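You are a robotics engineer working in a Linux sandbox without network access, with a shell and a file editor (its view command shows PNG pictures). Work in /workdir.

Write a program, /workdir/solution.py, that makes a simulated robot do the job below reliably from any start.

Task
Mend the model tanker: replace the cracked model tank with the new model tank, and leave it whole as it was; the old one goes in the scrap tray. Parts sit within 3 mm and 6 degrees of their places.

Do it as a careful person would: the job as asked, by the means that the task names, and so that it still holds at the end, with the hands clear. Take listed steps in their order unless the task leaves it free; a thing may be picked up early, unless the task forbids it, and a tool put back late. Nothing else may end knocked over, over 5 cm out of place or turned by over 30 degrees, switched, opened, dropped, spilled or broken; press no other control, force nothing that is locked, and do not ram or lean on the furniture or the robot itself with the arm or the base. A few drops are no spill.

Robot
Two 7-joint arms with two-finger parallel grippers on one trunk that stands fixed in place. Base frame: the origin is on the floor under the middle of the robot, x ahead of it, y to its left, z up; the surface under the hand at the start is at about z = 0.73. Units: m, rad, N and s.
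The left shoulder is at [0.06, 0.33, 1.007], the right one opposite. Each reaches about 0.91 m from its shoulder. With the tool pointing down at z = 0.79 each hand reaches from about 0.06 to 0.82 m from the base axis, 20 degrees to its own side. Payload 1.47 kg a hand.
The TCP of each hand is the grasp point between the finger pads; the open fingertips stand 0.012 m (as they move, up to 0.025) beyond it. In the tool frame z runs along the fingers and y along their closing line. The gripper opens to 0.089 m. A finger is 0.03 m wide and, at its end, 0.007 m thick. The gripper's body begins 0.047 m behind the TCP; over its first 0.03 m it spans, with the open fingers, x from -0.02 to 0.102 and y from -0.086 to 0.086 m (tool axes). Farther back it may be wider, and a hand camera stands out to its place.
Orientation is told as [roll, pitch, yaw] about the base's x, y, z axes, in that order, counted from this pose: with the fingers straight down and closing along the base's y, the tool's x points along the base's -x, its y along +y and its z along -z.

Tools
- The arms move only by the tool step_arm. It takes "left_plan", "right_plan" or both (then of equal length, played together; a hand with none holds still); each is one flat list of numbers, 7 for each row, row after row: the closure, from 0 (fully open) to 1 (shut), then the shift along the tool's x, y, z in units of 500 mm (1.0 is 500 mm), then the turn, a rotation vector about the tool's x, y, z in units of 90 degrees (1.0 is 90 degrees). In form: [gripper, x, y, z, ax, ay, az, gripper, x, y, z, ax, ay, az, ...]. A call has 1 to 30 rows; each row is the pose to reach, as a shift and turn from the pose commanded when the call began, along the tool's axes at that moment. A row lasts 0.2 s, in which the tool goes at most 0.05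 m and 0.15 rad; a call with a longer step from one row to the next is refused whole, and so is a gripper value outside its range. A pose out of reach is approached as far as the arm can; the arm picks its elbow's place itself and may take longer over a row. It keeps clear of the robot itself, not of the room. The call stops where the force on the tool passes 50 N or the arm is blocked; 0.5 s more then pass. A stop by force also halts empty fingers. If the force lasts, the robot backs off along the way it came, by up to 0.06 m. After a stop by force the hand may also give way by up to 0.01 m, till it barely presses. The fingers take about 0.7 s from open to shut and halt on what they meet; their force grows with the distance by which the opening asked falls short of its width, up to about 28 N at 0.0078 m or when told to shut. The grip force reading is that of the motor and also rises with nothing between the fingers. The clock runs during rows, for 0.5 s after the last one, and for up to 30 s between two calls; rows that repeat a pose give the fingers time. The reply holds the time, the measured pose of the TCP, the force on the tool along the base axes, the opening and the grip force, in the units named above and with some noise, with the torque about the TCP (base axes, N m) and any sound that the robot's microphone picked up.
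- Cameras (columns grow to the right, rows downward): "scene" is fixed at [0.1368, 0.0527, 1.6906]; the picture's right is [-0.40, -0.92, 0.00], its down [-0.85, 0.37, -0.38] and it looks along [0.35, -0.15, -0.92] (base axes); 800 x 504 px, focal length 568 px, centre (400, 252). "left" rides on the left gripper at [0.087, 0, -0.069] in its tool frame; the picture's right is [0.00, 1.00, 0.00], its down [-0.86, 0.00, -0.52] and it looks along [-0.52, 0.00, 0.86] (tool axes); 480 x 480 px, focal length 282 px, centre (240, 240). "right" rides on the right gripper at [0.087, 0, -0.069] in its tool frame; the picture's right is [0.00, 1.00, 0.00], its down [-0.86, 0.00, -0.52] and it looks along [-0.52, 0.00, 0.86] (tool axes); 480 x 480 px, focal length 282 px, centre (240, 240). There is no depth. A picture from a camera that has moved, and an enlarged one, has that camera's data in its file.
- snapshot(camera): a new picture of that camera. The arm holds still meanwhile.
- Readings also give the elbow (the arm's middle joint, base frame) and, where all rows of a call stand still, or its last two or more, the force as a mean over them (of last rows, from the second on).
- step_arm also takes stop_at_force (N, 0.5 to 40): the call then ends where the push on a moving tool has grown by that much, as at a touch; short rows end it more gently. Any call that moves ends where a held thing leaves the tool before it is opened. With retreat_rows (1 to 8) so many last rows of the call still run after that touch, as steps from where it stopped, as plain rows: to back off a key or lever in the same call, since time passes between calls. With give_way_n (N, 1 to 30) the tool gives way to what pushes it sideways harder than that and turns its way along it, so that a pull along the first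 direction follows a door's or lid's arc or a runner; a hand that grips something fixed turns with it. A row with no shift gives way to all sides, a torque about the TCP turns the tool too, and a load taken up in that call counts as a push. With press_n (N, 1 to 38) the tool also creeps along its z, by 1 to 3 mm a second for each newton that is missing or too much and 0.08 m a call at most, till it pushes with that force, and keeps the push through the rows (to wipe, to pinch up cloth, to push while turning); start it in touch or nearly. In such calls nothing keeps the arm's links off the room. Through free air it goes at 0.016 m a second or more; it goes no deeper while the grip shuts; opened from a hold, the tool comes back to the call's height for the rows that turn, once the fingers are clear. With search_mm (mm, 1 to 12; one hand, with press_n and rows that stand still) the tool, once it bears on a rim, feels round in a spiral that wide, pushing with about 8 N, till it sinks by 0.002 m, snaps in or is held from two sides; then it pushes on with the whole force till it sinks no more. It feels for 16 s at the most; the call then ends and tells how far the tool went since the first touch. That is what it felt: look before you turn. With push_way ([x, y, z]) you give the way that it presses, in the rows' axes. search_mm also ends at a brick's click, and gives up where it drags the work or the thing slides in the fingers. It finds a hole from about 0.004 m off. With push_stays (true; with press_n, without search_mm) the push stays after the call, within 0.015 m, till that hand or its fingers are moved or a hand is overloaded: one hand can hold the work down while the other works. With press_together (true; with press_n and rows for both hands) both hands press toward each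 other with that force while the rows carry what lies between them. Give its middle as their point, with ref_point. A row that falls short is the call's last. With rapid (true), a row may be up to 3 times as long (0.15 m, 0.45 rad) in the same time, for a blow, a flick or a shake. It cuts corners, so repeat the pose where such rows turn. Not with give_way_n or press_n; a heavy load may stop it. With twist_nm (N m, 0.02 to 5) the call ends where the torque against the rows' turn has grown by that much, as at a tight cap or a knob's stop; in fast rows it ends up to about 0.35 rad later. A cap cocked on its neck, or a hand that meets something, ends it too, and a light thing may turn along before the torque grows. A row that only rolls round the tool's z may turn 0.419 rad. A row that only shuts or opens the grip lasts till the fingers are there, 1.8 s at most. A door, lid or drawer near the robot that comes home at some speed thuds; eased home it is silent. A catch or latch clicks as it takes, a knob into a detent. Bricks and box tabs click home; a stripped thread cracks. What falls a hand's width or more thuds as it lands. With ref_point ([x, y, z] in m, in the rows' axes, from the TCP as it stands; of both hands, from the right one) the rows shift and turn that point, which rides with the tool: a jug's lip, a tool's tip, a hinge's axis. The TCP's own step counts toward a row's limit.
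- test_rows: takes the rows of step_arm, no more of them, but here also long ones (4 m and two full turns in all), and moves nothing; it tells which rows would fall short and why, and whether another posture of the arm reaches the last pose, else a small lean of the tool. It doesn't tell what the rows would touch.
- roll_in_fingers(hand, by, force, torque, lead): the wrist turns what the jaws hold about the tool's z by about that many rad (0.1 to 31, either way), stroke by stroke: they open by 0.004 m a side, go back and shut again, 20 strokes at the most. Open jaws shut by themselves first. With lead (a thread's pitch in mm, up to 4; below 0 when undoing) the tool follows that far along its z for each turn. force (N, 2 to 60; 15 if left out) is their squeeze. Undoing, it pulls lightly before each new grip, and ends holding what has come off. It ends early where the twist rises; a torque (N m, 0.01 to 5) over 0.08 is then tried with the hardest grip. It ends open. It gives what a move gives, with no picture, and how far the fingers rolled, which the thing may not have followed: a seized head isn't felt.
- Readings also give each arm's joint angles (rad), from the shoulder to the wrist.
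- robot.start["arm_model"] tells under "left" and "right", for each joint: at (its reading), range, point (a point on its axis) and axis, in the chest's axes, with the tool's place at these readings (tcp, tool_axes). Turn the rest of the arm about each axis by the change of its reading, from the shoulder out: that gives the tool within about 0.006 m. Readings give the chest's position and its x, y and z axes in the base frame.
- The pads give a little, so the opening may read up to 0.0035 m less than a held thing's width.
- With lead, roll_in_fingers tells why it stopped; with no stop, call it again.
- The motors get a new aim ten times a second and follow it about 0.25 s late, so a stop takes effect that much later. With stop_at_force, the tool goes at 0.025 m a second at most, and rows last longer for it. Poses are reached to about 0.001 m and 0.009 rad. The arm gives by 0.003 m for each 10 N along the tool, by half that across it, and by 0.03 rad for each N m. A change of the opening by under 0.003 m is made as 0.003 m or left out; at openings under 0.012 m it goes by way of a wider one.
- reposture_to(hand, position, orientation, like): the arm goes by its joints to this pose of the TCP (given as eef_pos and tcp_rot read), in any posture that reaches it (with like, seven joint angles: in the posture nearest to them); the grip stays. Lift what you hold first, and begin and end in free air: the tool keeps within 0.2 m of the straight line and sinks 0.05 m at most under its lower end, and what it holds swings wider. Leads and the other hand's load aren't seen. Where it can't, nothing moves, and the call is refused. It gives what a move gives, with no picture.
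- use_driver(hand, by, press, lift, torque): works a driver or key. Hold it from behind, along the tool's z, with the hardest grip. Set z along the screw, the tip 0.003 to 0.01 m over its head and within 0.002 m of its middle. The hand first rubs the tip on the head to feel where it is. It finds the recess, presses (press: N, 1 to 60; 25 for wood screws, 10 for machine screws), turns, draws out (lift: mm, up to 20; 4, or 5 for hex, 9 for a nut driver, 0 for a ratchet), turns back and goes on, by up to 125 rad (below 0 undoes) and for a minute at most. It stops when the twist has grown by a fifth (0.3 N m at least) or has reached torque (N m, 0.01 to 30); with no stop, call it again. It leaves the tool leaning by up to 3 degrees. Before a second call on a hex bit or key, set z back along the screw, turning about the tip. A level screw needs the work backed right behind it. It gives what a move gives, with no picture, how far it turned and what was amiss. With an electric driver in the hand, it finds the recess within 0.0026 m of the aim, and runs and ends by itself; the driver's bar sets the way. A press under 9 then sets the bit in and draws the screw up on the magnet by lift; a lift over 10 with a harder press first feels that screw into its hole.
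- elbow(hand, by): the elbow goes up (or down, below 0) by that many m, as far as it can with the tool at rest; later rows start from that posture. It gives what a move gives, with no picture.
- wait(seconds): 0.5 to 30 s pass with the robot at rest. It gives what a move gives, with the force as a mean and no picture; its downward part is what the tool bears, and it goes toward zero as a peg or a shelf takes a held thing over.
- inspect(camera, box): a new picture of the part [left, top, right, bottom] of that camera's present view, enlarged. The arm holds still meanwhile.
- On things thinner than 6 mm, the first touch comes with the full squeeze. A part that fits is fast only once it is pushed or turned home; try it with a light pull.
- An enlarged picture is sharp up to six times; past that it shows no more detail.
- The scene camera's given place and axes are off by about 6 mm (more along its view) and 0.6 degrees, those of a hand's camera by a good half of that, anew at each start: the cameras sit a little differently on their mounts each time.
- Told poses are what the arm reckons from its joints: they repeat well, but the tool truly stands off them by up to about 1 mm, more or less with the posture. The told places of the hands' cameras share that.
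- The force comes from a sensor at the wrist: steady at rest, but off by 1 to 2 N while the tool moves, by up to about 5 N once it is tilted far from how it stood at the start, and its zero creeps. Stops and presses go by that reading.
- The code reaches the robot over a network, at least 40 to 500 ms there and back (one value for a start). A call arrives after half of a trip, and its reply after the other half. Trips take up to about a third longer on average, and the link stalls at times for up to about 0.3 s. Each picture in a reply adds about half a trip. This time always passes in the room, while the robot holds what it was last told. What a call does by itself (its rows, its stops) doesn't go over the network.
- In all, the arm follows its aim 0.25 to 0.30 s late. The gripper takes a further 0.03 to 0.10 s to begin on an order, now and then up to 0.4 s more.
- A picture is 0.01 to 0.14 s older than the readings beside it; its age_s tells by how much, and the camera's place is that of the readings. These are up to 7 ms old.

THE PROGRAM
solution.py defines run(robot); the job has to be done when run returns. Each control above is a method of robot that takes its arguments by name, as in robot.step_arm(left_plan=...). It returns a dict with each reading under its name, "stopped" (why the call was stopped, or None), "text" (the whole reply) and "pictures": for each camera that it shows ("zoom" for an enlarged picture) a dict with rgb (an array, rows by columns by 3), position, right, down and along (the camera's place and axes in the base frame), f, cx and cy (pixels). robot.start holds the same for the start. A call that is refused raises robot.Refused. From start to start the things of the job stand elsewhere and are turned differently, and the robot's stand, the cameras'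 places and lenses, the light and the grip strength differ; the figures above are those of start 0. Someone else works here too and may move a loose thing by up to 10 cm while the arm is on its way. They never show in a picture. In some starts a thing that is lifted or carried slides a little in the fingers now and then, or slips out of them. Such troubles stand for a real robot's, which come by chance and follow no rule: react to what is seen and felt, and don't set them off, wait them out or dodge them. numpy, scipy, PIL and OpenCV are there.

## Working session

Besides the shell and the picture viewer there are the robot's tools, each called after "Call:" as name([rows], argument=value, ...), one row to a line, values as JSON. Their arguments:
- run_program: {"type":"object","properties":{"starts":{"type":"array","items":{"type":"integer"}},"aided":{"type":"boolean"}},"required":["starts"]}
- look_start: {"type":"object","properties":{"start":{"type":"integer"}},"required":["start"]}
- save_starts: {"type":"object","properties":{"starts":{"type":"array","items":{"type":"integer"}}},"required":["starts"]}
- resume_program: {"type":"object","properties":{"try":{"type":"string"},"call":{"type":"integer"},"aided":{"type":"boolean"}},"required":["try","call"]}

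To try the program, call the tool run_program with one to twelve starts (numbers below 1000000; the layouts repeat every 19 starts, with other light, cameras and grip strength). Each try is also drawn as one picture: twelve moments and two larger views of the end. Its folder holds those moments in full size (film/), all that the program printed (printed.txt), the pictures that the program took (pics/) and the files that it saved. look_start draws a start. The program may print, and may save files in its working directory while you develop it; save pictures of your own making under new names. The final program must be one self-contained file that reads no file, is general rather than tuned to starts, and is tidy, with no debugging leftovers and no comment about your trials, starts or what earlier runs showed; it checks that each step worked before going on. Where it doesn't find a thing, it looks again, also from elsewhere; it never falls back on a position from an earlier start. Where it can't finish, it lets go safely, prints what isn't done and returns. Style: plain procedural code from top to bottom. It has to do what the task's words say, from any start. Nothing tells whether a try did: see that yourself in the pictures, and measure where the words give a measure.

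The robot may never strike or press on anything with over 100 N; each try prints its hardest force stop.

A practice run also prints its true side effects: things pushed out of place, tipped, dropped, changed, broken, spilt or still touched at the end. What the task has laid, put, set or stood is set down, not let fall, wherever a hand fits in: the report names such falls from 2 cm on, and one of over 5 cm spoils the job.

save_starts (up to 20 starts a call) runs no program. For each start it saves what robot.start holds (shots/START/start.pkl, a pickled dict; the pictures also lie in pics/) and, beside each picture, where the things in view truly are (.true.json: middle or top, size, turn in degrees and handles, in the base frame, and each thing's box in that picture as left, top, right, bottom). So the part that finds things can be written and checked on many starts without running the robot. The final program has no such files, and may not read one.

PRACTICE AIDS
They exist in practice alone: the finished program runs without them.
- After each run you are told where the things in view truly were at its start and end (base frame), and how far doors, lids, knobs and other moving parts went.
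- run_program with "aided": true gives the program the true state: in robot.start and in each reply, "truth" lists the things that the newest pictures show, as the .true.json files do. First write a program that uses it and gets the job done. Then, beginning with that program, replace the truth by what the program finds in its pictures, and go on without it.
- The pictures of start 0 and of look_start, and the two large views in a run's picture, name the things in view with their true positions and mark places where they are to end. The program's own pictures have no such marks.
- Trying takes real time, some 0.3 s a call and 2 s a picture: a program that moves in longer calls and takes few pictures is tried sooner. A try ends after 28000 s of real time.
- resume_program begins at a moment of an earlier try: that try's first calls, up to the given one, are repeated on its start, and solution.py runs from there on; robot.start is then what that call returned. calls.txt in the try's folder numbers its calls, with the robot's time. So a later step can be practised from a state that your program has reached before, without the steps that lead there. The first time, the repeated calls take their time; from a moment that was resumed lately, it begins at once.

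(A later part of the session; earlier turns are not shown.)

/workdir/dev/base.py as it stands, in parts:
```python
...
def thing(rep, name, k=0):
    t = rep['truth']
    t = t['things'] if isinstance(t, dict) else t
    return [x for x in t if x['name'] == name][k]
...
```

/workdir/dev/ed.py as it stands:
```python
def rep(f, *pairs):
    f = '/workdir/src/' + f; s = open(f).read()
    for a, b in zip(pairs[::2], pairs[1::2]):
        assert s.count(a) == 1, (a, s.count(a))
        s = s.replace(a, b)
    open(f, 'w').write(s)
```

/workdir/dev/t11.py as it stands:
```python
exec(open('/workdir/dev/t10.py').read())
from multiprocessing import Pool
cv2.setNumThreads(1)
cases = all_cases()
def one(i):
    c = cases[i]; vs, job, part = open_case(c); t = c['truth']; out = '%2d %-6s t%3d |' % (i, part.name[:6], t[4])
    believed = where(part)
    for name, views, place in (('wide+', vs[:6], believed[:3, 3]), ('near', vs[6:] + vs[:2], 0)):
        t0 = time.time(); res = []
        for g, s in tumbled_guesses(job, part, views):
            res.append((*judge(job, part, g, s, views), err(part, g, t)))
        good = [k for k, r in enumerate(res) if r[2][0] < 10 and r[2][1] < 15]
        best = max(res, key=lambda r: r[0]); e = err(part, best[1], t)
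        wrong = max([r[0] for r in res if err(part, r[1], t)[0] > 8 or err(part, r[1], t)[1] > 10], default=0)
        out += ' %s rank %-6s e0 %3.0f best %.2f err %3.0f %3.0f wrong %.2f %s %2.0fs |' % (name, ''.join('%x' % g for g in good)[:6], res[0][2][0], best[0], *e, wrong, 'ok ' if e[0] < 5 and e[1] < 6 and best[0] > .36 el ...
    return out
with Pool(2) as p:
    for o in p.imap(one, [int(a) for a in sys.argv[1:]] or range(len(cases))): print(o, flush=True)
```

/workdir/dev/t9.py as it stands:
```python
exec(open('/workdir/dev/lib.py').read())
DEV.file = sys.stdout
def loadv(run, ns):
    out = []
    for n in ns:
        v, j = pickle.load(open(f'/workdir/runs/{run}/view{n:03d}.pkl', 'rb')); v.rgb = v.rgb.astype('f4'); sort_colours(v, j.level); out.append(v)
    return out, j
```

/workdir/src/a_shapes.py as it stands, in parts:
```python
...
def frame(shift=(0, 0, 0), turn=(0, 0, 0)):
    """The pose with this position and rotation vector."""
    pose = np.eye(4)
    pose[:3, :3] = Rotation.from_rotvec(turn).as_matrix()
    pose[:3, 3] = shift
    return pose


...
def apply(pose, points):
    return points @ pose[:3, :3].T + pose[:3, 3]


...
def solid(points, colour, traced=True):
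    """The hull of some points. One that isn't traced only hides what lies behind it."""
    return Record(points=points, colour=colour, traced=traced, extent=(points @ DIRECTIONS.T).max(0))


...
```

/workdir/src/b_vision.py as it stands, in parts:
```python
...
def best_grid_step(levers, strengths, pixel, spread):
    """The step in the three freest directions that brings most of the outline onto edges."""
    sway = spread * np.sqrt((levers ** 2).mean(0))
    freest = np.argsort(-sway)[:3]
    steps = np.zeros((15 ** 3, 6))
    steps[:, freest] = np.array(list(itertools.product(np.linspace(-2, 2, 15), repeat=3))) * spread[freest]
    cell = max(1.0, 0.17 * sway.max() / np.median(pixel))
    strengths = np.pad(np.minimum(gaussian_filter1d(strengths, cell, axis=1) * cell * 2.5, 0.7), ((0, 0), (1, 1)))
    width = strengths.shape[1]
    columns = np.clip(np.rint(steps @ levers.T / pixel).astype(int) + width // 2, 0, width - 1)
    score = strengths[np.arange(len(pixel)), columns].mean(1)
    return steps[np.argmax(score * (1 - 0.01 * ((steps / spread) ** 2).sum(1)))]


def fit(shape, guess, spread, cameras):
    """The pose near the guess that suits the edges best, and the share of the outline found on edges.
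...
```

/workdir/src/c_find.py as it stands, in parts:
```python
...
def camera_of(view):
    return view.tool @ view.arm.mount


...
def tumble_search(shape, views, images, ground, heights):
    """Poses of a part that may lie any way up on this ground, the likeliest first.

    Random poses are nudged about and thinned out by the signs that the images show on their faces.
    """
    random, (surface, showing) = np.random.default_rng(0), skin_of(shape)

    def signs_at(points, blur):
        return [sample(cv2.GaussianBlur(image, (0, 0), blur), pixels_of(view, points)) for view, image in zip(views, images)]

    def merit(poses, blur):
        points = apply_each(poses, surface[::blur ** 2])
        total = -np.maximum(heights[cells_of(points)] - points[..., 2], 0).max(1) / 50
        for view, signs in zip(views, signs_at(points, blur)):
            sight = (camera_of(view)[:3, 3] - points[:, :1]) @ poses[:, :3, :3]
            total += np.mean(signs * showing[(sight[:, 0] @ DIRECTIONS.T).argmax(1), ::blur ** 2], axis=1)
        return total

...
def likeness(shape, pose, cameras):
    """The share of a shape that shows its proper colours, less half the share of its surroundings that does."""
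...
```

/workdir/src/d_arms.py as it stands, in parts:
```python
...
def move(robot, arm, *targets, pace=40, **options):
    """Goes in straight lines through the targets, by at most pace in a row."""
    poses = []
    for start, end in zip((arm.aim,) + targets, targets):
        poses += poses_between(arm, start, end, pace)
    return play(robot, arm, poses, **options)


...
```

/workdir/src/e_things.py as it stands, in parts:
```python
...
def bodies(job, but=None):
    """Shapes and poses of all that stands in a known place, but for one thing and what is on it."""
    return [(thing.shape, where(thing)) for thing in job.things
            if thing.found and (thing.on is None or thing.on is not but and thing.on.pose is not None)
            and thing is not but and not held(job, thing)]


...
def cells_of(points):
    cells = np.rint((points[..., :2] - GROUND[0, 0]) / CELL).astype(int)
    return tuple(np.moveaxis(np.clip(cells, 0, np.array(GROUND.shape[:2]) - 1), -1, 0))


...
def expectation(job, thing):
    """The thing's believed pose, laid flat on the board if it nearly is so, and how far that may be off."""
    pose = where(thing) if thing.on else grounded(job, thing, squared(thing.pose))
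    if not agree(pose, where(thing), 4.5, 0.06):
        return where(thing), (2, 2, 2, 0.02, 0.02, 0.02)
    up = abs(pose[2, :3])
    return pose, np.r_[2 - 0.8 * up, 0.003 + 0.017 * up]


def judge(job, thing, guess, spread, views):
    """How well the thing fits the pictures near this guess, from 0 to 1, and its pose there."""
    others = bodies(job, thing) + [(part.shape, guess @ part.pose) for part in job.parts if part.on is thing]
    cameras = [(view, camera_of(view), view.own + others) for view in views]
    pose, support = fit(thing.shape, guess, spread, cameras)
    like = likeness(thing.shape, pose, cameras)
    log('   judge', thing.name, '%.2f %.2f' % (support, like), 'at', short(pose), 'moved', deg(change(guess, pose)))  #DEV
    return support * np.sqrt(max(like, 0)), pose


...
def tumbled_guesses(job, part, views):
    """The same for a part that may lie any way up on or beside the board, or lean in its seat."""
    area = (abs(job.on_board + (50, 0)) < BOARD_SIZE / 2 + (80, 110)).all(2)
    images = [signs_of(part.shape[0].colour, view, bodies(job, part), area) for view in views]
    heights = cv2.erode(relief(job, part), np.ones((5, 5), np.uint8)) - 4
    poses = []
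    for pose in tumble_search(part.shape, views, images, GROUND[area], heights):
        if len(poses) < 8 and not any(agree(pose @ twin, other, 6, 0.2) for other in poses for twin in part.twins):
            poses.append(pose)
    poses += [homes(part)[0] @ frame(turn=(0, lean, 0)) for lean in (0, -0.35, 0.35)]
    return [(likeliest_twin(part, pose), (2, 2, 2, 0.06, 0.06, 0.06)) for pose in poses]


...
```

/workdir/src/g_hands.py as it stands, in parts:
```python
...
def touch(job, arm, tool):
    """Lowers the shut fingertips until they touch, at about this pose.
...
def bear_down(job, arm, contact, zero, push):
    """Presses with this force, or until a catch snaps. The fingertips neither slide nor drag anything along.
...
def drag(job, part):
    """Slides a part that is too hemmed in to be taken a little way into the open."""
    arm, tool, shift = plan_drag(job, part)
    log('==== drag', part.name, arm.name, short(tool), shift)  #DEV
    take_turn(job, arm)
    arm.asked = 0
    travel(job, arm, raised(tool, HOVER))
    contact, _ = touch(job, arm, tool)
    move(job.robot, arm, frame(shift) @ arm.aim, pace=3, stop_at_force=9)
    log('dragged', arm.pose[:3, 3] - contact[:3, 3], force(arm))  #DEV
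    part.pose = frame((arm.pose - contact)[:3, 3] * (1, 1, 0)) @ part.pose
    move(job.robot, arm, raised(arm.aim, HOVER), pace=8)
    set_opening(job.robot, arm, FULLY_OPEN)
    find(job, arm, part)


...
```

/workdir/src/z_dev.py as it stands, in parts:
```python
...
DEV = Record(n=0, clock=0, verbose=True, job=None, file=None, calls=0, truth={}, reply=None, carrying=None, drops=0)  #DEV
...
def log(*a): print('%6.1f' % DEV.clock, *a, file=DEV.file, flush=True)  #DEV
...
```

View /workdir/v/a.png

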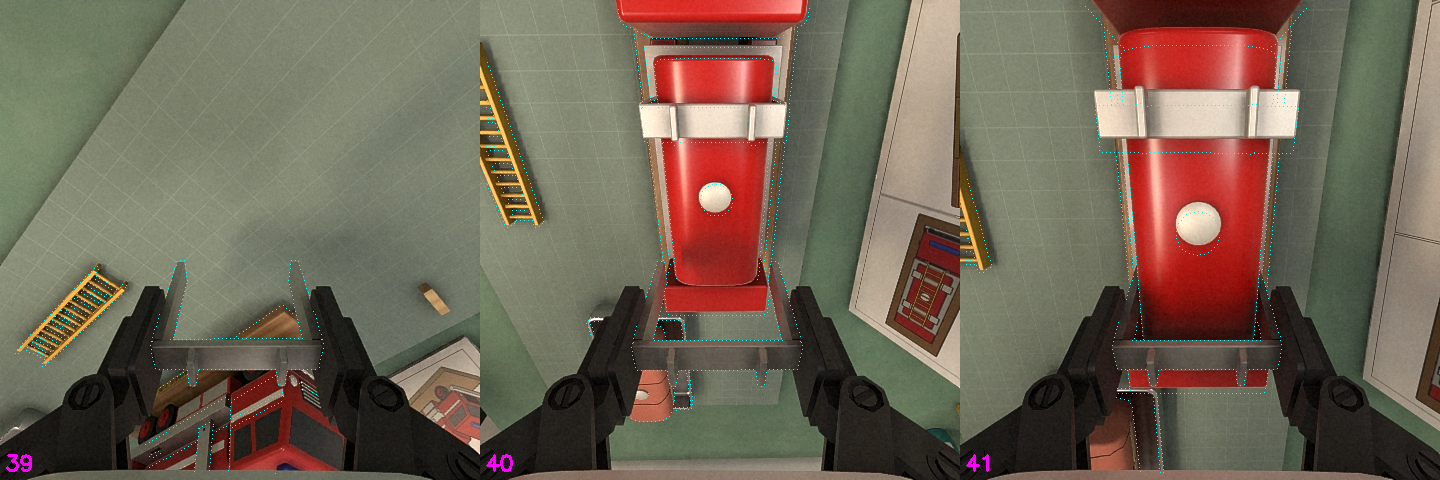

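```bash
cd /workdir; cat > dev/t14.py <<'P'
exec(open('/workdir/dev/t9.py').read())
import re
from multiprocessing import Pool
cv2.setNumThreads(1); DEV.file = open('/tmp/log.txt', 'w')
items = []
for f in sorted(glob.glob('/workdir/runs/02[024]_*/log.txt')):
    n = []; 
    for l in open(f):
        m = re.search(r' view (\d+) ', l)
        if m: n.append(int(m.group(1)))
        elif re.search(r' c\d+ (left|right)', l): n = []
        m = re.search(r'locate chassis \S+ \[(.*?)\] ERR \[(.*?)\]', l)
        if m and len(n) == 1: items.append((f.split('/')[-2], n[0], np.array(m.group(1).split(), float), np.array(m.group(2).split(), float)))
def one(it):
    run, n, at, e = it; (v,), job = loadv(run, [n]); ch = job.chassis; true = at[:3] - e; out = []
    rng = np.random.default_rng(n)
    for mode in (0, 1):
        errs = []
        for k in (-3, 0, 3):
            guess, spread = expectation(job, ch); guess = guess @ frame((k, k / 3, 0))
            riders = [p for p in job.parts if p.on is ch and p.found]
            joined = [p for p in riders if mode and p is not job.ladder]
            shape = ch.shape + [solid(apply(p.pose, s.points), s.colour, s.traced) for p in joined for s in p.shape]
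            others = bodies(job, ch) + [(p.shape, guess @ p.pose) for p in riders if p not in joined]
            pose, sup = fit(shape, guess, spread, [(v, camera_of(v), v.own + others)])
            errs.append(np.r_[(pose[:3, 3] - true) @ pose[:3, :3], sup])
        out.append(errs)
    return out
with Pool(2) as p: R = np.array(p.map(one, items))
print(len(items))
for mode in (0, 1):
    E = R[:, mode]; print('mode', mode, 'rms', np.sqrt((E[..., :3] ** 2).mean((0, 1))), 'support', E[..., 3].mean(), 'n>2mm', (abs(E[..., :2]).max(2) > 2).sum(0), 'spread>1', (np.ptp(E[..., 0], axis=1) > 1).sum())
P
OMP_NUM_THREADS=1 OPENBLAS_NUM_THREADS=1 python dev/t14.py
```

```text
90
mode 0 rms [1.53 0.64 1.18] support 0.8146699164467758 n>2mm [ 4  6 14] spread>1 24
mode 1 rms [1.24 0.65 1.1 ] support 0.7770627752037865 n>2mm [ 3  3 10] spread>1 11
```

```bash
cd /workdir; python - <<'P'
exec(open('dev/ed.py').read())
rep('b_vision.py', '''    sway = spread * np.sqrt((levers ** 2).mean(0))
    freest = np.argsort(-sway)[:3]
''', '''    sway = spread * np.sqrt((levers ** 2).mean(0))
    freest = np.argsort(-spread * np.percentile(abs(levers), 97, axis=0))[:3]
''')
P
cat >> dev/t14.py <<'P'
for it, r in zip(items, R):
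    if abs(r[1, :, :2]).max() > 2: print(it[:2], r[0, :, 0], r[1, :, 0], r[1, :, 2], r[1, :, 3])
P
OMP_NUM_THREADS=1 OPENBLAS_NUM_THREADS=1 python dev/t14.py
```

```text
90
mode 0 rms [1.53 0.64 1.18] support 0.8146685061164588 n>2mm [ 4  6 14] spread>1 24
mode 1 rms [1.24 0.65 1.1 ] support 0.7770627752037865 n>2mm [ 3  3 10] spread>1 11
('020_start16', 16) [-2.05 -2.02 -1.99] [-2.05 -2.03 -2.  ] [0.67 0.67 0.66] [0.93 0.93 0.93]
('020_start16', 28) [-2.1  -2.08 -2.07] [-2.07 -2.05 -2.03] [1.25 1.27 1.29] [0.77 0.77 0.76]
('020_start6', 4) [-2.12 -2.09  2.47] [-2.13 -2.11  2.18] [1.6  1.54 0.25] [0.82 0.83 0.54]
('022_start2', 12) [-0.02  0.06  2.93] [-0.14 -0.07  2.82] [-0.04  0.01  1.67] [0.75 0.75 0.46]
('022_start2', 28) [-0.75 -0.72  2.22] [-0.81 -0.78  2.08] [0.34 0.34 0.13] [0.9  0.9  0.61]
('024_start10', 4) [-1.34 -1.3   4.35] [-1.24 -1.15  4.92] [0.32 0.5  0.47] [0.81 0.79 0.49]
('024_start10', 93) [-1.08  2.92  2.81] [-1.18 -1.14  2.95] [-0.94 -0.94 -1.58] [0.79 0.8  0.65]
('024_start10', 94) [-1.22  0.19  5.76] [-0.96 -0.94  8.93] [0.25 0.25 0.19] [0.79 0.79 0.56]
('024_start2', 32) [0.66 0.69 2.53] [1.36 1.42 2.38] [0.89 0.91 1.13] [0.73 0.74 0.67]
('024_start2', 41) [-0.95 -0.89  6.92] [-1.3  -1.28  5.21] [ 0.26  0.24 -0.01] [0.71 0.71 0.47]
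```

```bash
cd /workdir; python - <<'P'
exec(open('dev/ed.py').read())
rep('b_vision.py', '''    freest = np.argsort(-spread * np.percentile(abs(levers), 97, axis=0))[:3]
''', '''    freest = np.argsort(-sway)[:3]
''')
rep('e_things.py', "np.r_[2 - 0.8 * up, 0.003 + 0.017 * up]", "np.r_[3 - 1.8 * up, 0.003 + 0.017 * up]",
'''    others = bodies(job, thing) + [(part.shape, guess @ part.pose) for part in job.parts if part.on is thing]
    cameras = [(view, camera_of(view), view.own + others) for view in views]
    pose, support = fit(thing.shape, guess, spread, cameras)
    like = likeness(thing.shape, pose, cameras)
''', '''    shape = thing.shape + [solid(apply(part.pose, piece.points), piece.colour, piece.traced and part is not job.ladder)
                           for part in job.parts if part.on is thing and part.found for piece in part.shape]
    cameras = [(view, camera_of(view), view.own + bodies(job, thing)) for view in views]
    pose, support = fit(shape, guess, spread, cameras)
    like = likeness(shape, pose, cameras)
''', '''    """How well the thing fits the pictures near this guess, from 0 to 1, and its pose there."""''',
 '''    """How well the thing, with what is on it, fits the pictures near this guess, from 0 to 1, and its pose there."""''')
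rep('c_find.py', '''        total = -np.maximum(heights[cells_of(points)] - points[..., 2], 0).max(1) / 50
''', '''        gaps = (points[..., 2] - heights[cells_of(points)]).min(1)
        total = -abs(gaps - np.clip(gaps, -4, 18)) / 50
''', '''    Random poses are nudged about and thinned out by the signs that the images show on their faces.
''', '''    Random poses are nudged about and thinned out by the signs that the images show on their faces,
    and by whether they rest on what stands there, at these heights.
''')
rep('e_things.py', "np.ones((5, 5), np.uint8)) - 4", "np.ones((5, 5), np.uint8))")
rep('g_hands.py', '''    contact, _ = touch(job, arm, tool)
    move(job.robot, arm, frame(shift) @ arm.aim, pace=3, stop_at_force=9)
''', '''    contact, zero = touch(job, arm, tool)
    bear_down(job, arm, contact, zero, 4)
    move(job.robot, arm, frame(shift) @ arm.aim, pace=3, stop_at_force=12)
''')
P
sed -i 's/for mode in (0, 1):\n        errs/XX/' dev/t14.py; export OMP_NUM_THREADS=1 OPENBLAS_NUM_THREADS=1; python dev/t14.py; python dev/t11.py | cut -c1-18,19-90 | awk '{print}' | grep -c "ok"; python dev/t11.py 5 10 15 | cut -c1-200
```

```text
90
mode 0 rms [1.16 0.66 1.14] support 0.8151681768422603 n>2mm [7 6 7] spread>1 14
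mode 1 rms [1.37 0.65 1.09] support 0.7814000870640329 n>2mm [3 3 6] spread>1 6
('020_start16', 16) [-2.04 -2.02 -2.01] [-2.04 -2.03 -2.02] [0.67 0.67 0.66] [0.93 0.93 0.93]
('020_start16', 23) [-0.83 -0.81 -2.63] [-0.83 -0.81 -2.63] [0.19 0.2  0.25] [0.99 0.98 0.89]
('020_start16', 28) [-2.09 -2.08 -2.08] [-2.06 -2.05 -2.04] [1.27 1.26 1.28] [0.76 0.77 0.77]
('020_start6', 4) [-2.13 -2.12 -2.1 ] [-2.13 -2.13 -2.13] [1.6  1.54 1.48] [0.82 0.84 0.83]
('024_start10', 94) [-1.22  0.16  0.65] [-0.97 -0.96  9.56] [0.24 0.25 0.26] [0.78 0.79 0.57]
('024_start2', 41) [-2.4  -1.47 -0.93] [-1.33 -1.32 12.07] [0.26 0.25 2.72] [0.72 0.72 0.32]
15
 5 rear s t  0 | wide+ rank 1238   e0  43 best 0.66 err   1   0 wrong 0.61 ok   9s | near rank 12348  e0  45 best 0.69 err   1   1 wrong 0.42 ok   9s |
10 rear s t 20 | wide+ rank 01239  e0   2 best 0.66 err   2   0 wrong 0.39 ok   9s | near rank 0259   e0   3 best 0.68 err   2   1 wrong 0.53 ok   9s |
15 new ta t  0 | wide+ rank 3      e0   3 best 0.52 err   1   6 wrong 0.42 BAD  9s | near rank        e0   3 best 0.42 err   2  15 wrong 0.42 BAD  9s |
```

```bash
cd /workdir; ls; wc -l src/*.py; ls dev; cat dev/build.py; cat dev/o_drop.py; ls runs | tail -5
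```

```text
dev
pics
runs
shots
solution.py
src
src_bak1
src_bak2
start0
v
  208 src/a_shapes.py
  113 src/b_vision.py
  211 src/c_find.py
  193 src/d_arms.py
  255 src/e_things.py
  167 src/f_plan.py
  385 src/g_hands.py
   67 src/h_run.py
   48 src/z_dev.py
 1647 total
ba.npy
ba.py
ba1.npy
base.py
build.py
col.py
ed.py
fing.py
geo.py
lib.py
mont.py
montp.py
o_collect.py
o_drop.py
o_hold.py
rect.py
show.py
sum.sh
t0.py
t1.py
t10.py
t11.py
t12.py
t13.py
t14.py
t2.py
t3.py
t4.py
t5.py
t6.py
t7.py
t8.py
t9.py
vis0.py
x1.py
x2.py
x3.py
x4.py
import glob, sys
src = ''.join(open(f).read() for f in sorted(glob.glob('/workdir/src/[a-z]_*.py')))
if 'final' in sys.argv:
    src = '\n'.join(l for l in src.split('\n') if not l.endswith('#DEV')).rstrip() + '\n'
for f in sys.argv[1:]:
    if f.endswith('.py'): src += '\n' + open(f).read()
open('/workdir/solution.py', 'w').write(src); compile(src, 's', 'exec'); print(src.count('\n'), 'lines')
DROPS, DROP_P = 3, dict(strap=.5, ladder=.5, tank=.5)
023_start9
024_start1
024_start10
024_start15
024_start2
```

```bash
cd /workdir; cat src/a_shapes.py src/b_vision.py
```

```text
"""Mend the model tanker: swap its cracked tank for the new one.

The ladder and the two straps are taken off and stood on the board, the cracked
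tank goes into the scrap tray, the new tank into the pocket of the deck, and the
straps and the ladder go back. Things are found by their colours in the pictures
of the hand cameras and measured by fitting their outlines to the edges there.

Lengths are in mm, angles in rad, and poses are 4 x 4 matrices.
"""
import itertools
import re
from types import SimpleNamespace as Record

import cv2
import numpy as np
from numpy.linalg import inv, norm
from scipy.ndimage import gaussian_filter1d
from scipy.spatial import cKDTree
from scipy.spatial.transform import Rotation


# ---------------------------------------------------------------------------
# Poses
# ---------------------------------------------------------------------------

def frame(shift=(0, 0, 0), turn=(0, 0, 0)):
    """The pose with this position and rotation vector."""
    pose = np.eye(4)
    pose[:3, :3] = Rotation.from_rotvec(turn).as_matrix()
    pose[:3, 3] = shift
    return pose


def change(start, end):
    """Shift and rotation vector (six numbers) from one pose to another, in the first one's axes."""
    step = inv(start) @ end
    return np.r_[step[:3, 3], Rotation.from_matrix(step[:3, :3]).as_rotvec()]


def moved(pose, step):
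    """The pose after a step of six numbers in its own axes."""
    return pose @ frame(step[:3], step[3:])


def raised(pose, by):
    return frame((0, 0, by)) @ pose


def apply(pose, points):
    return points @ pose[:3, :3].T + pose[:3, 3]


def apply_each(poses, points):
    return points @ np.swapaxes(poses[..., :3, :3], -1, -2) + poses[..., None, :3, 3]


def wrap(angle):
    return (angle + np.pi) % (2 * np.pi) - np.pi


def agree(one, other, shift, turn):
    """Whether two poses differ by less than this shift and this turn."""
    step = change(one, other)
    return norm(step[:3]) < shift and norm(step[3:]) < turn


def squared(pose):
    """The pose with its steepest axis made vertical."""
    axis = np.argmax(abs(pose[2, :3]))
    lean = np.cross(pose[:3, axis] * np.sign(pose[2, axis]), (0, 0, 1))
    return pose @ frame(turn=lean @ pose[:3, :3])


EITHER_END = [np.eye(4), frame(turn=(0, 0, np.pi))]
POINT_DOWN = np.diag([-1.0, 1.0, -1.0, 1.0])


# ---------------------------------------------------------------------------
# Shapes: each is a list of convex solids, with z up from its foot and x along the tanker
# ---------------------------------------------------------------------------

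RUNG = 10
DIRECTIONS = np.array([d for d in itertools.product(range(-2, 3), repeat=3) if max(map(abs, d)) == 2], float)
DIRECTIONS /= norm(DIRECTIONS, axis=1, keepdims=True)


def solid(points, colour, traced=True):
    """The hull of some points. One that isn't traced only hides what lies behind it."""
    return Record(points=points, colour=colour, traced=traced, extent=(points @ DIRECTIONS.T).max(0))


def pair(points, colour, traced=True):
    """A solid and its mirror image on the other side."""
    return [solid(points * [1, side, 1], colour, traced) for side in (1, -1)]


def rounded(points, radius):
    return (np.array(points, float)[:, None] + DIRECTIONS * radius).reshape(-1, 3)


def box(xs, ys, zs, radius=0):
    corners = np.array(list(itertools.product(*[(low + radius, high - radius) for low, high in (xs, ys, zs)])), float)
    return rounded(corners, radius) if radius else corners


def lattice(xs, ys, zs, step=8):
    """Points that fill a box."""
    axes = [np.linspace(low, high, int(np.ceil((high - low) / step)) + 1) for low, high in (xs, ys, zs)]
    return np.stack(np.meshgrid(*axes), axis=-1).reshape(-1, 3)


def disc(radius, z, count=24):
    around = np.arange(count) * 2 * np.pi / count
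    return np.c_[radius * np.cos(around), radius * np.sin(around), np.full(count, z)]


def plate(half_x, half_y, radius, zs):
    """A flat box with rounded corners."""
    return (box((radius - half_x, half_x - radius), (radius - half_y, half_y - radius), zs)[:, None]
            + disc(radius, 0, 16)).reshape(-1, 3)


def chassis_shape():
    cab_side = [(-124.9, 47), (-124.9, 70.7), (-116.7, 94.2), (-73.2, 94.2), (-73.2, 47)]
    shape = [solid(box((-147.6, 111.6), (-50, 50), (0, 13), 1.2), 'wood'),
             solid(box((-131, 74), (-36.5, 36.5), (14, 40)), 'black', traced=False),
             solid(box((-66, 90), (-36, 36), (41, 51)), 'deck'),
             solid(box((-50.5, 50.5), (-15.6, 15.6), (51.02, 51.03)), 'shade'),
             solid(rounded([(x, y, z) for x, z in cab_side for y in (-31.7, 31.7)], 3), 'red'),
             solid(box((-109.7, -101.1), (-21.9, 21.9), (95.8, 102.8), 2.1), 'blue'),
             solid(box((66.2, 90.1), (-34.9, 34.9), (50.9, 85.4), 2.6), 'red')]
    for x in (-36, 36):
        shape += pair(box((x - 7.4, x + 7.4), (27.2, 31.6), (51.02, 51.03)), 'black')
    shape += pair(box((-125.1, -72.9), (34.8, 34.9), (60.8, 66.4)), 'white')
    return shape + pair(box((70.2, 86.4), (35, 35.1), (54, 81.3)), 'white')


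def tank_shape(colour):
    circle = disc(1, 0, 48)[:, :2]
    section = np.sign(circle) * abs(circle) ** 0.55
    body = [np.c_[np.full(48, end * x), section * (27 - inset, 21.1 - inset) + (0, 27.8)]
            for end in (-1, 1) for x, inset in ((57.4, 0), (59.2, 0.75), (59.9, 2.5))]
    cap = [disc(8, 48.6), disc(8, 51.2), disc(4.8, 52.6), disc(0.5, 53.4)]
    return [solid(np.vstack(body), colour), solid(np.vstack(cap), 'white'),
            solid(box((-50.1, 50.1), (-15, 15), (0, 7)), 'black')]


def strap_shape():
    return ([solid(box((-6.9, 6.9), (-31.15, 31.15), (49.4, 52.9), 0.8), 'silver')]
            + pair(box((-6.9, 6.9), (27.5, 31.15), (0, 49.4)), 'silver')
            + pair(box((-6.8, 6.8), (14.8, 17.4), (51.9, 59.4), 0.7), 'silver'))


def ladder_shape():
    rung = np.vstack([disc(1.2, y, 12) for y in (-12, 12)])[:, [0, 2, 1]]
    return (pair(box((-65.8, 65.8), (11.1, 14), (0, 9.8), 0.45), 'yellow')
            + [solid(rung + (x, 0, 5.1), 'yellow') for x in range(-60, 61, RUNG)])


def tray_shape():
    rim = [(-79, 48.2, 22.4), (79, 48.2, 22.4)], [(83.2, -44, 22.4), (83.2, 44, 22.4)]
    return ([solid(rounded(bar, 1.6) * (side, side, 1), 'tin') for bar in rim for side in (1, -1)]
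            + [solid(plate(80, 45, 6, (0, 4)), 'tin', traced=False)])


def tip_depth(opening):
    """How far the fingertips stand beyond the TCP; they swing on links."""
    return np.sqrt(55 ** 2 - (opening / 2 - 9) ** 2) - 30


def gripper_shape(opening):
    """Fingers, their links and the gripper's body, in the tool frame."""
    tip = np.array([0, opening / 2, tip_depth(opening)])
    pad = plate(14.3, 18.5, 1.7, (0.17, 1.88))[:, [0, 2, 1]] + tip - (0, 0, 18.5)
    back = plate(16.55, 18, 2.6, (1.88, 6.93))[:, [0, 2, 1]] + tip - (0, 0, 18)
    rib = box((-10.05, 10.05), (6.93, 12.8), (-45, -12.6)) + tip
    inner = np.vstack([box((-19, 19), (2, 19), (-60, -42)) + tip, box((-19, 19), (10, 70), (-80, -70))])
    outer = np.vstack([box((-10, 10), (8, 19), (-60, -42)), box((-10, 10), (35, 55), (-75, -57))]) + tip
    return (pair(pad, 'black') + pair(back, 'black') + pair(rib, 'black')
            + pair(inner, 'black', traced=False) + pair(outer, 'black', traced=False)
            + [solid(box((-20, 20), (-60, 60), (-80, -46)), 'white', traced=False)])


def gripper_points(opening):
    """Points on all that could bump into something: fingers, links, camera and wrist."""
    tip = np.array([0, opening / 2, tip_depth(opening)])
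    half = np.vstack([lattice((-16.5, 16.5), (0, 7), (-36, 0), 12) + tip,
                      lattice((-10, 10), (13, 13), (-13, -13)) + tip,
                      lattice((-19, 19), (2, 22), (-42, -42)) + tip,
                      lattice((-12, 12), (22, 42), (-55, -55)) + tip,
                      lattice((-20, 20), (0, 70), (-47, -47), 12),
                      lattice((20, 104), (0, 30), (-47, -47), 12),
                      lattice((112, 112), (0, 30), (-90, -60), 15),
                      lattice((-48, 48), (0, 48), (-190, -90), 50)])
    return np.vstack([half, half * (1, -1, 1)])


def corners_of(shape):
    return np.vstack([part.points for part in shape])


def ray_lengths(part, origins, rays):
    """How many times its own length each ray goes before it enters a solid; inf where it misses."""
    slope = rays @ DIRECTIONS.T
    length = (part.extent - origins @ DIRECTIONS.T) / np.where(abs(slope) < 1e-12, 1e-12, slope)
    enter = np.where(slope < -1e-12, length, -np.inf).max(1)
    leave = np.where(slope >= -1e-12, length, np.inf).min(1)
    return np.where((enter <= leave) & (leave > 0), enter, np.inf)


# ---------------------------------------------------------------------------
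# Measuring a pose from the edges in a picture
# ---------------------------------------------------------------------------

def project(view, points):
    """Pixels of points that are given in the camera's axes."""
    return points[..., :2] / np.maximum(points[..., 2:], 1) * view.f + view.centre


def sample(image, pixels):
    pixels = pixels.astype(np.float32)
    return cv2.remap(image, pixels[..., 0], pixels[..., 1], cv2.INTER_LINEAR)


def outline(view, shape, pose, others, spacing=6):
    """Points on the visible outlines of a shape (camera axes), and the outward normals in the picture.

    The pose and those of the others, pairs of shape and pose, are in the camera's axes.
    """
    points, normals, owners = [], [], []
    for index, part in enumerate(shape):
        corners = apply(pose, part.points)
        if not part.traced or corners[:, 2].min() < 10:
            continue
        hull = cv2.convexHull(project(view, corners).astype(np.float32), returnPoints=False)[:, 0]
        corners = corners[np.r_[hull, hull[0]]]
        pixels = project(view, corners)
        sides = np.diff(pixels, axis=0)
        run = np.r_[0, np.cumsum(norm(sides, axis=1))]
        at = np.arange(spacing / 2, run[-1], spacing)
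        rays = np.c_[corners[:, :2], np.ones(len(corners))] / corners[:, 2:]
        x, y, nearness = (np.interp(at, run, column) for column in rays.T)
        along = sides[np.searchsorted(run, at) - 1]
        points += list(np.c_[x, y, np.ones(len(at))] / nearness[:, None])
        normals += list(along[:, ::-1] * (1, -1) / norm(along, axis=1, keepdims=True))
        owners += [index] * len(at)
    points, normals, owners = np.reshape(points, (-1, 3)), np.reshape(normals, (-1, 2)), np.array(owners, int)
    pixels = project(view, points)
    keep = ((pixels > 6) & (pixels < np.array(view.rgb.shape[1::-1]) - 7)).all(1)
    colours = np.array([part.colour for part in shape])[owners]
    aside = np.c_[normals, np.zeros(len(points))] * points[:, 2:] * 2 / view.f
    for other_shape, other_pose in [(shape, pose)] + others:
        back = inv(other_pose)
        for index, part in enumerate(other_shape):
            test = np.flatnonzero(keep & ((owners != index) | (other_shape is not shape)))
            outer, inner = ((ray_lengths(part, back[:3, 3], (points[test] + side * aside[test]) @ back[:3, :3].T) - 1)
                            * points[test, 2] for side in (1, -1))
            blends_in = (colours[test] == part.colour) & (outer < 12)
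            keep[test] = (np.minimum(outer, inner) > -2) & ~blends_in
    return points[keep], normals[keep], colours[keep]


def edge_evidence(view, shape, pose, others, reach=26):
    """For each outline point: how a step of the pose moves it along its normal, and the
    offsets (mm) and strengths of the picture's edges there, and the size of a pixel."""
    points, normals, colours = outline(view, shape, pose, others)
    if len(points) == 0:
        return np.zeros((0, 6)), np.zeros((0, 2 * reach + 1)), np.zeros((0, 2 * reach + 1)), np.zeros(0)
    steps = np.arange(-reach - 4, reach + 5.0)
    lines = project(view, points)[:, None] + normals[:, None] * steps[:, None]
    along = normals[:, None, ::-1] * (1, -1)
    profiles = np.mean([sample(view.rgb, lines + along * k) for k in range(-2, 3)], axis=0)
    slope = norm(gaussian_filter1d(profiles, 1.0, axis=1, order=1), axis=2)
    before, here, after = slope[:, 3:-5], slope[:, 4:-4], slope[:, 5:-3]
    peak = (here > before) & (here >= after) & (here > 2.5)
    offsets = steps[4:-4] + np.clip(0.5 * (before - after) / (before - 2 * here + after - 1e-9), -0.5, 0.5)
    pixel = points[:, 2] / view.f
    push = np.c_[normals, -(normals * points[:, :2]).sum(1) / points[:, 2]] @ pose[:3, :3]
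    levers = np.c_[push, np.cross(apply(inv(pose), points), push)]
    return levers, offsets * pixel[:, None], np.where(peak, here / (here + 12), 0), pixel


def best_grid_step(levers, strengths, pixel, spread):
    """The step in the three freest directions that brings most of the outline onto edges."""
    sway = spread * np.sqrt((levers ** 2).mean(0))
    freest = np.argsort(-sway)[:3]
    steps = np.zeros((15 ** 3, 6))
    steps[:, freest] = np.array(list(itertools.product(np.linspace(-2, 2, 15), repeat=3))) * spread[freest]
    cell = max(1.0, 0.17 * sway.max() / np.median(pixel))
    strengths = np.pad(np.minimum(gaussian_filter1d(strengths, cell, axis=1) * cell * 2.5, 0.7), ((0, 0), (1, 1)))
    width = strengths.shape[1]
    columns = np.clip(np.rint(steps @ levers.T / pixel).astype(int) + width // 2, 0, width - 1)
    score = strengths[np.arange(len(pixel)), columns].mean(1)
    return steps[np.argmax(score * (1 - 0.01 * ((steps / spread) ** 2).sum(1)))]


def fit(shape, guess, spread, cameras):
    """The pose near the guess that suits the edges best, and the share of the outline found on edges.

    spread: how far the guess may be off, as six numbers in its own axes.
    cameras: for each picture its view, its pose and what else stands there (shapes and poses).
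    """
    pose, spread = guess, np.array(spread, float)
    for stage, slack in enumerate((1.2, 0.8, 0.4, 0.25)):
        evidence = [edge_evidence(view, shape, inv(eye) @ pose, [(s, inv(eye) @ p) for s, p in others])
                    for view, eye, others in cameras]
        levers, offsets, strengths, pixel = (np.concatenate(column) for column in zip(*evidence))
        if len(pixel) < 15:
            return guess, 0.0
        step = best_grid_step(levers, strengths, pixel, spread) if stage == 0 else np.zeros(6)
        rows = np.arange(len(pixel))
        for width in np.geomspace(slack, slack / 2, 4):
            width = np.maximum(width, 0.7 * pixel)
            weights = strengths * np.exp(-0.5 * ((offsets - (levers @ step)[:, None]) / width[:, None]) ** 2)
            chosen = weights.argmax(1)
            weighted = levers.T * weights[rows, chosen] / (2 * width) ** 2
            step = np.linalg.solve(weighted @ levers + np.diag(spread ** -2),
                                   weighted @ offsets[rows, chosen] - change(guess, pose) / spread ** 2)
        pose = moved(pose, step)
    on_edge = (strengths > 0) & (abs(offsets - (levers @ step)[:, None]) < np.maximum(0.8 * pixel, 0.3)[:, None])
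    return pose, on_edge.any(1).mean()
```

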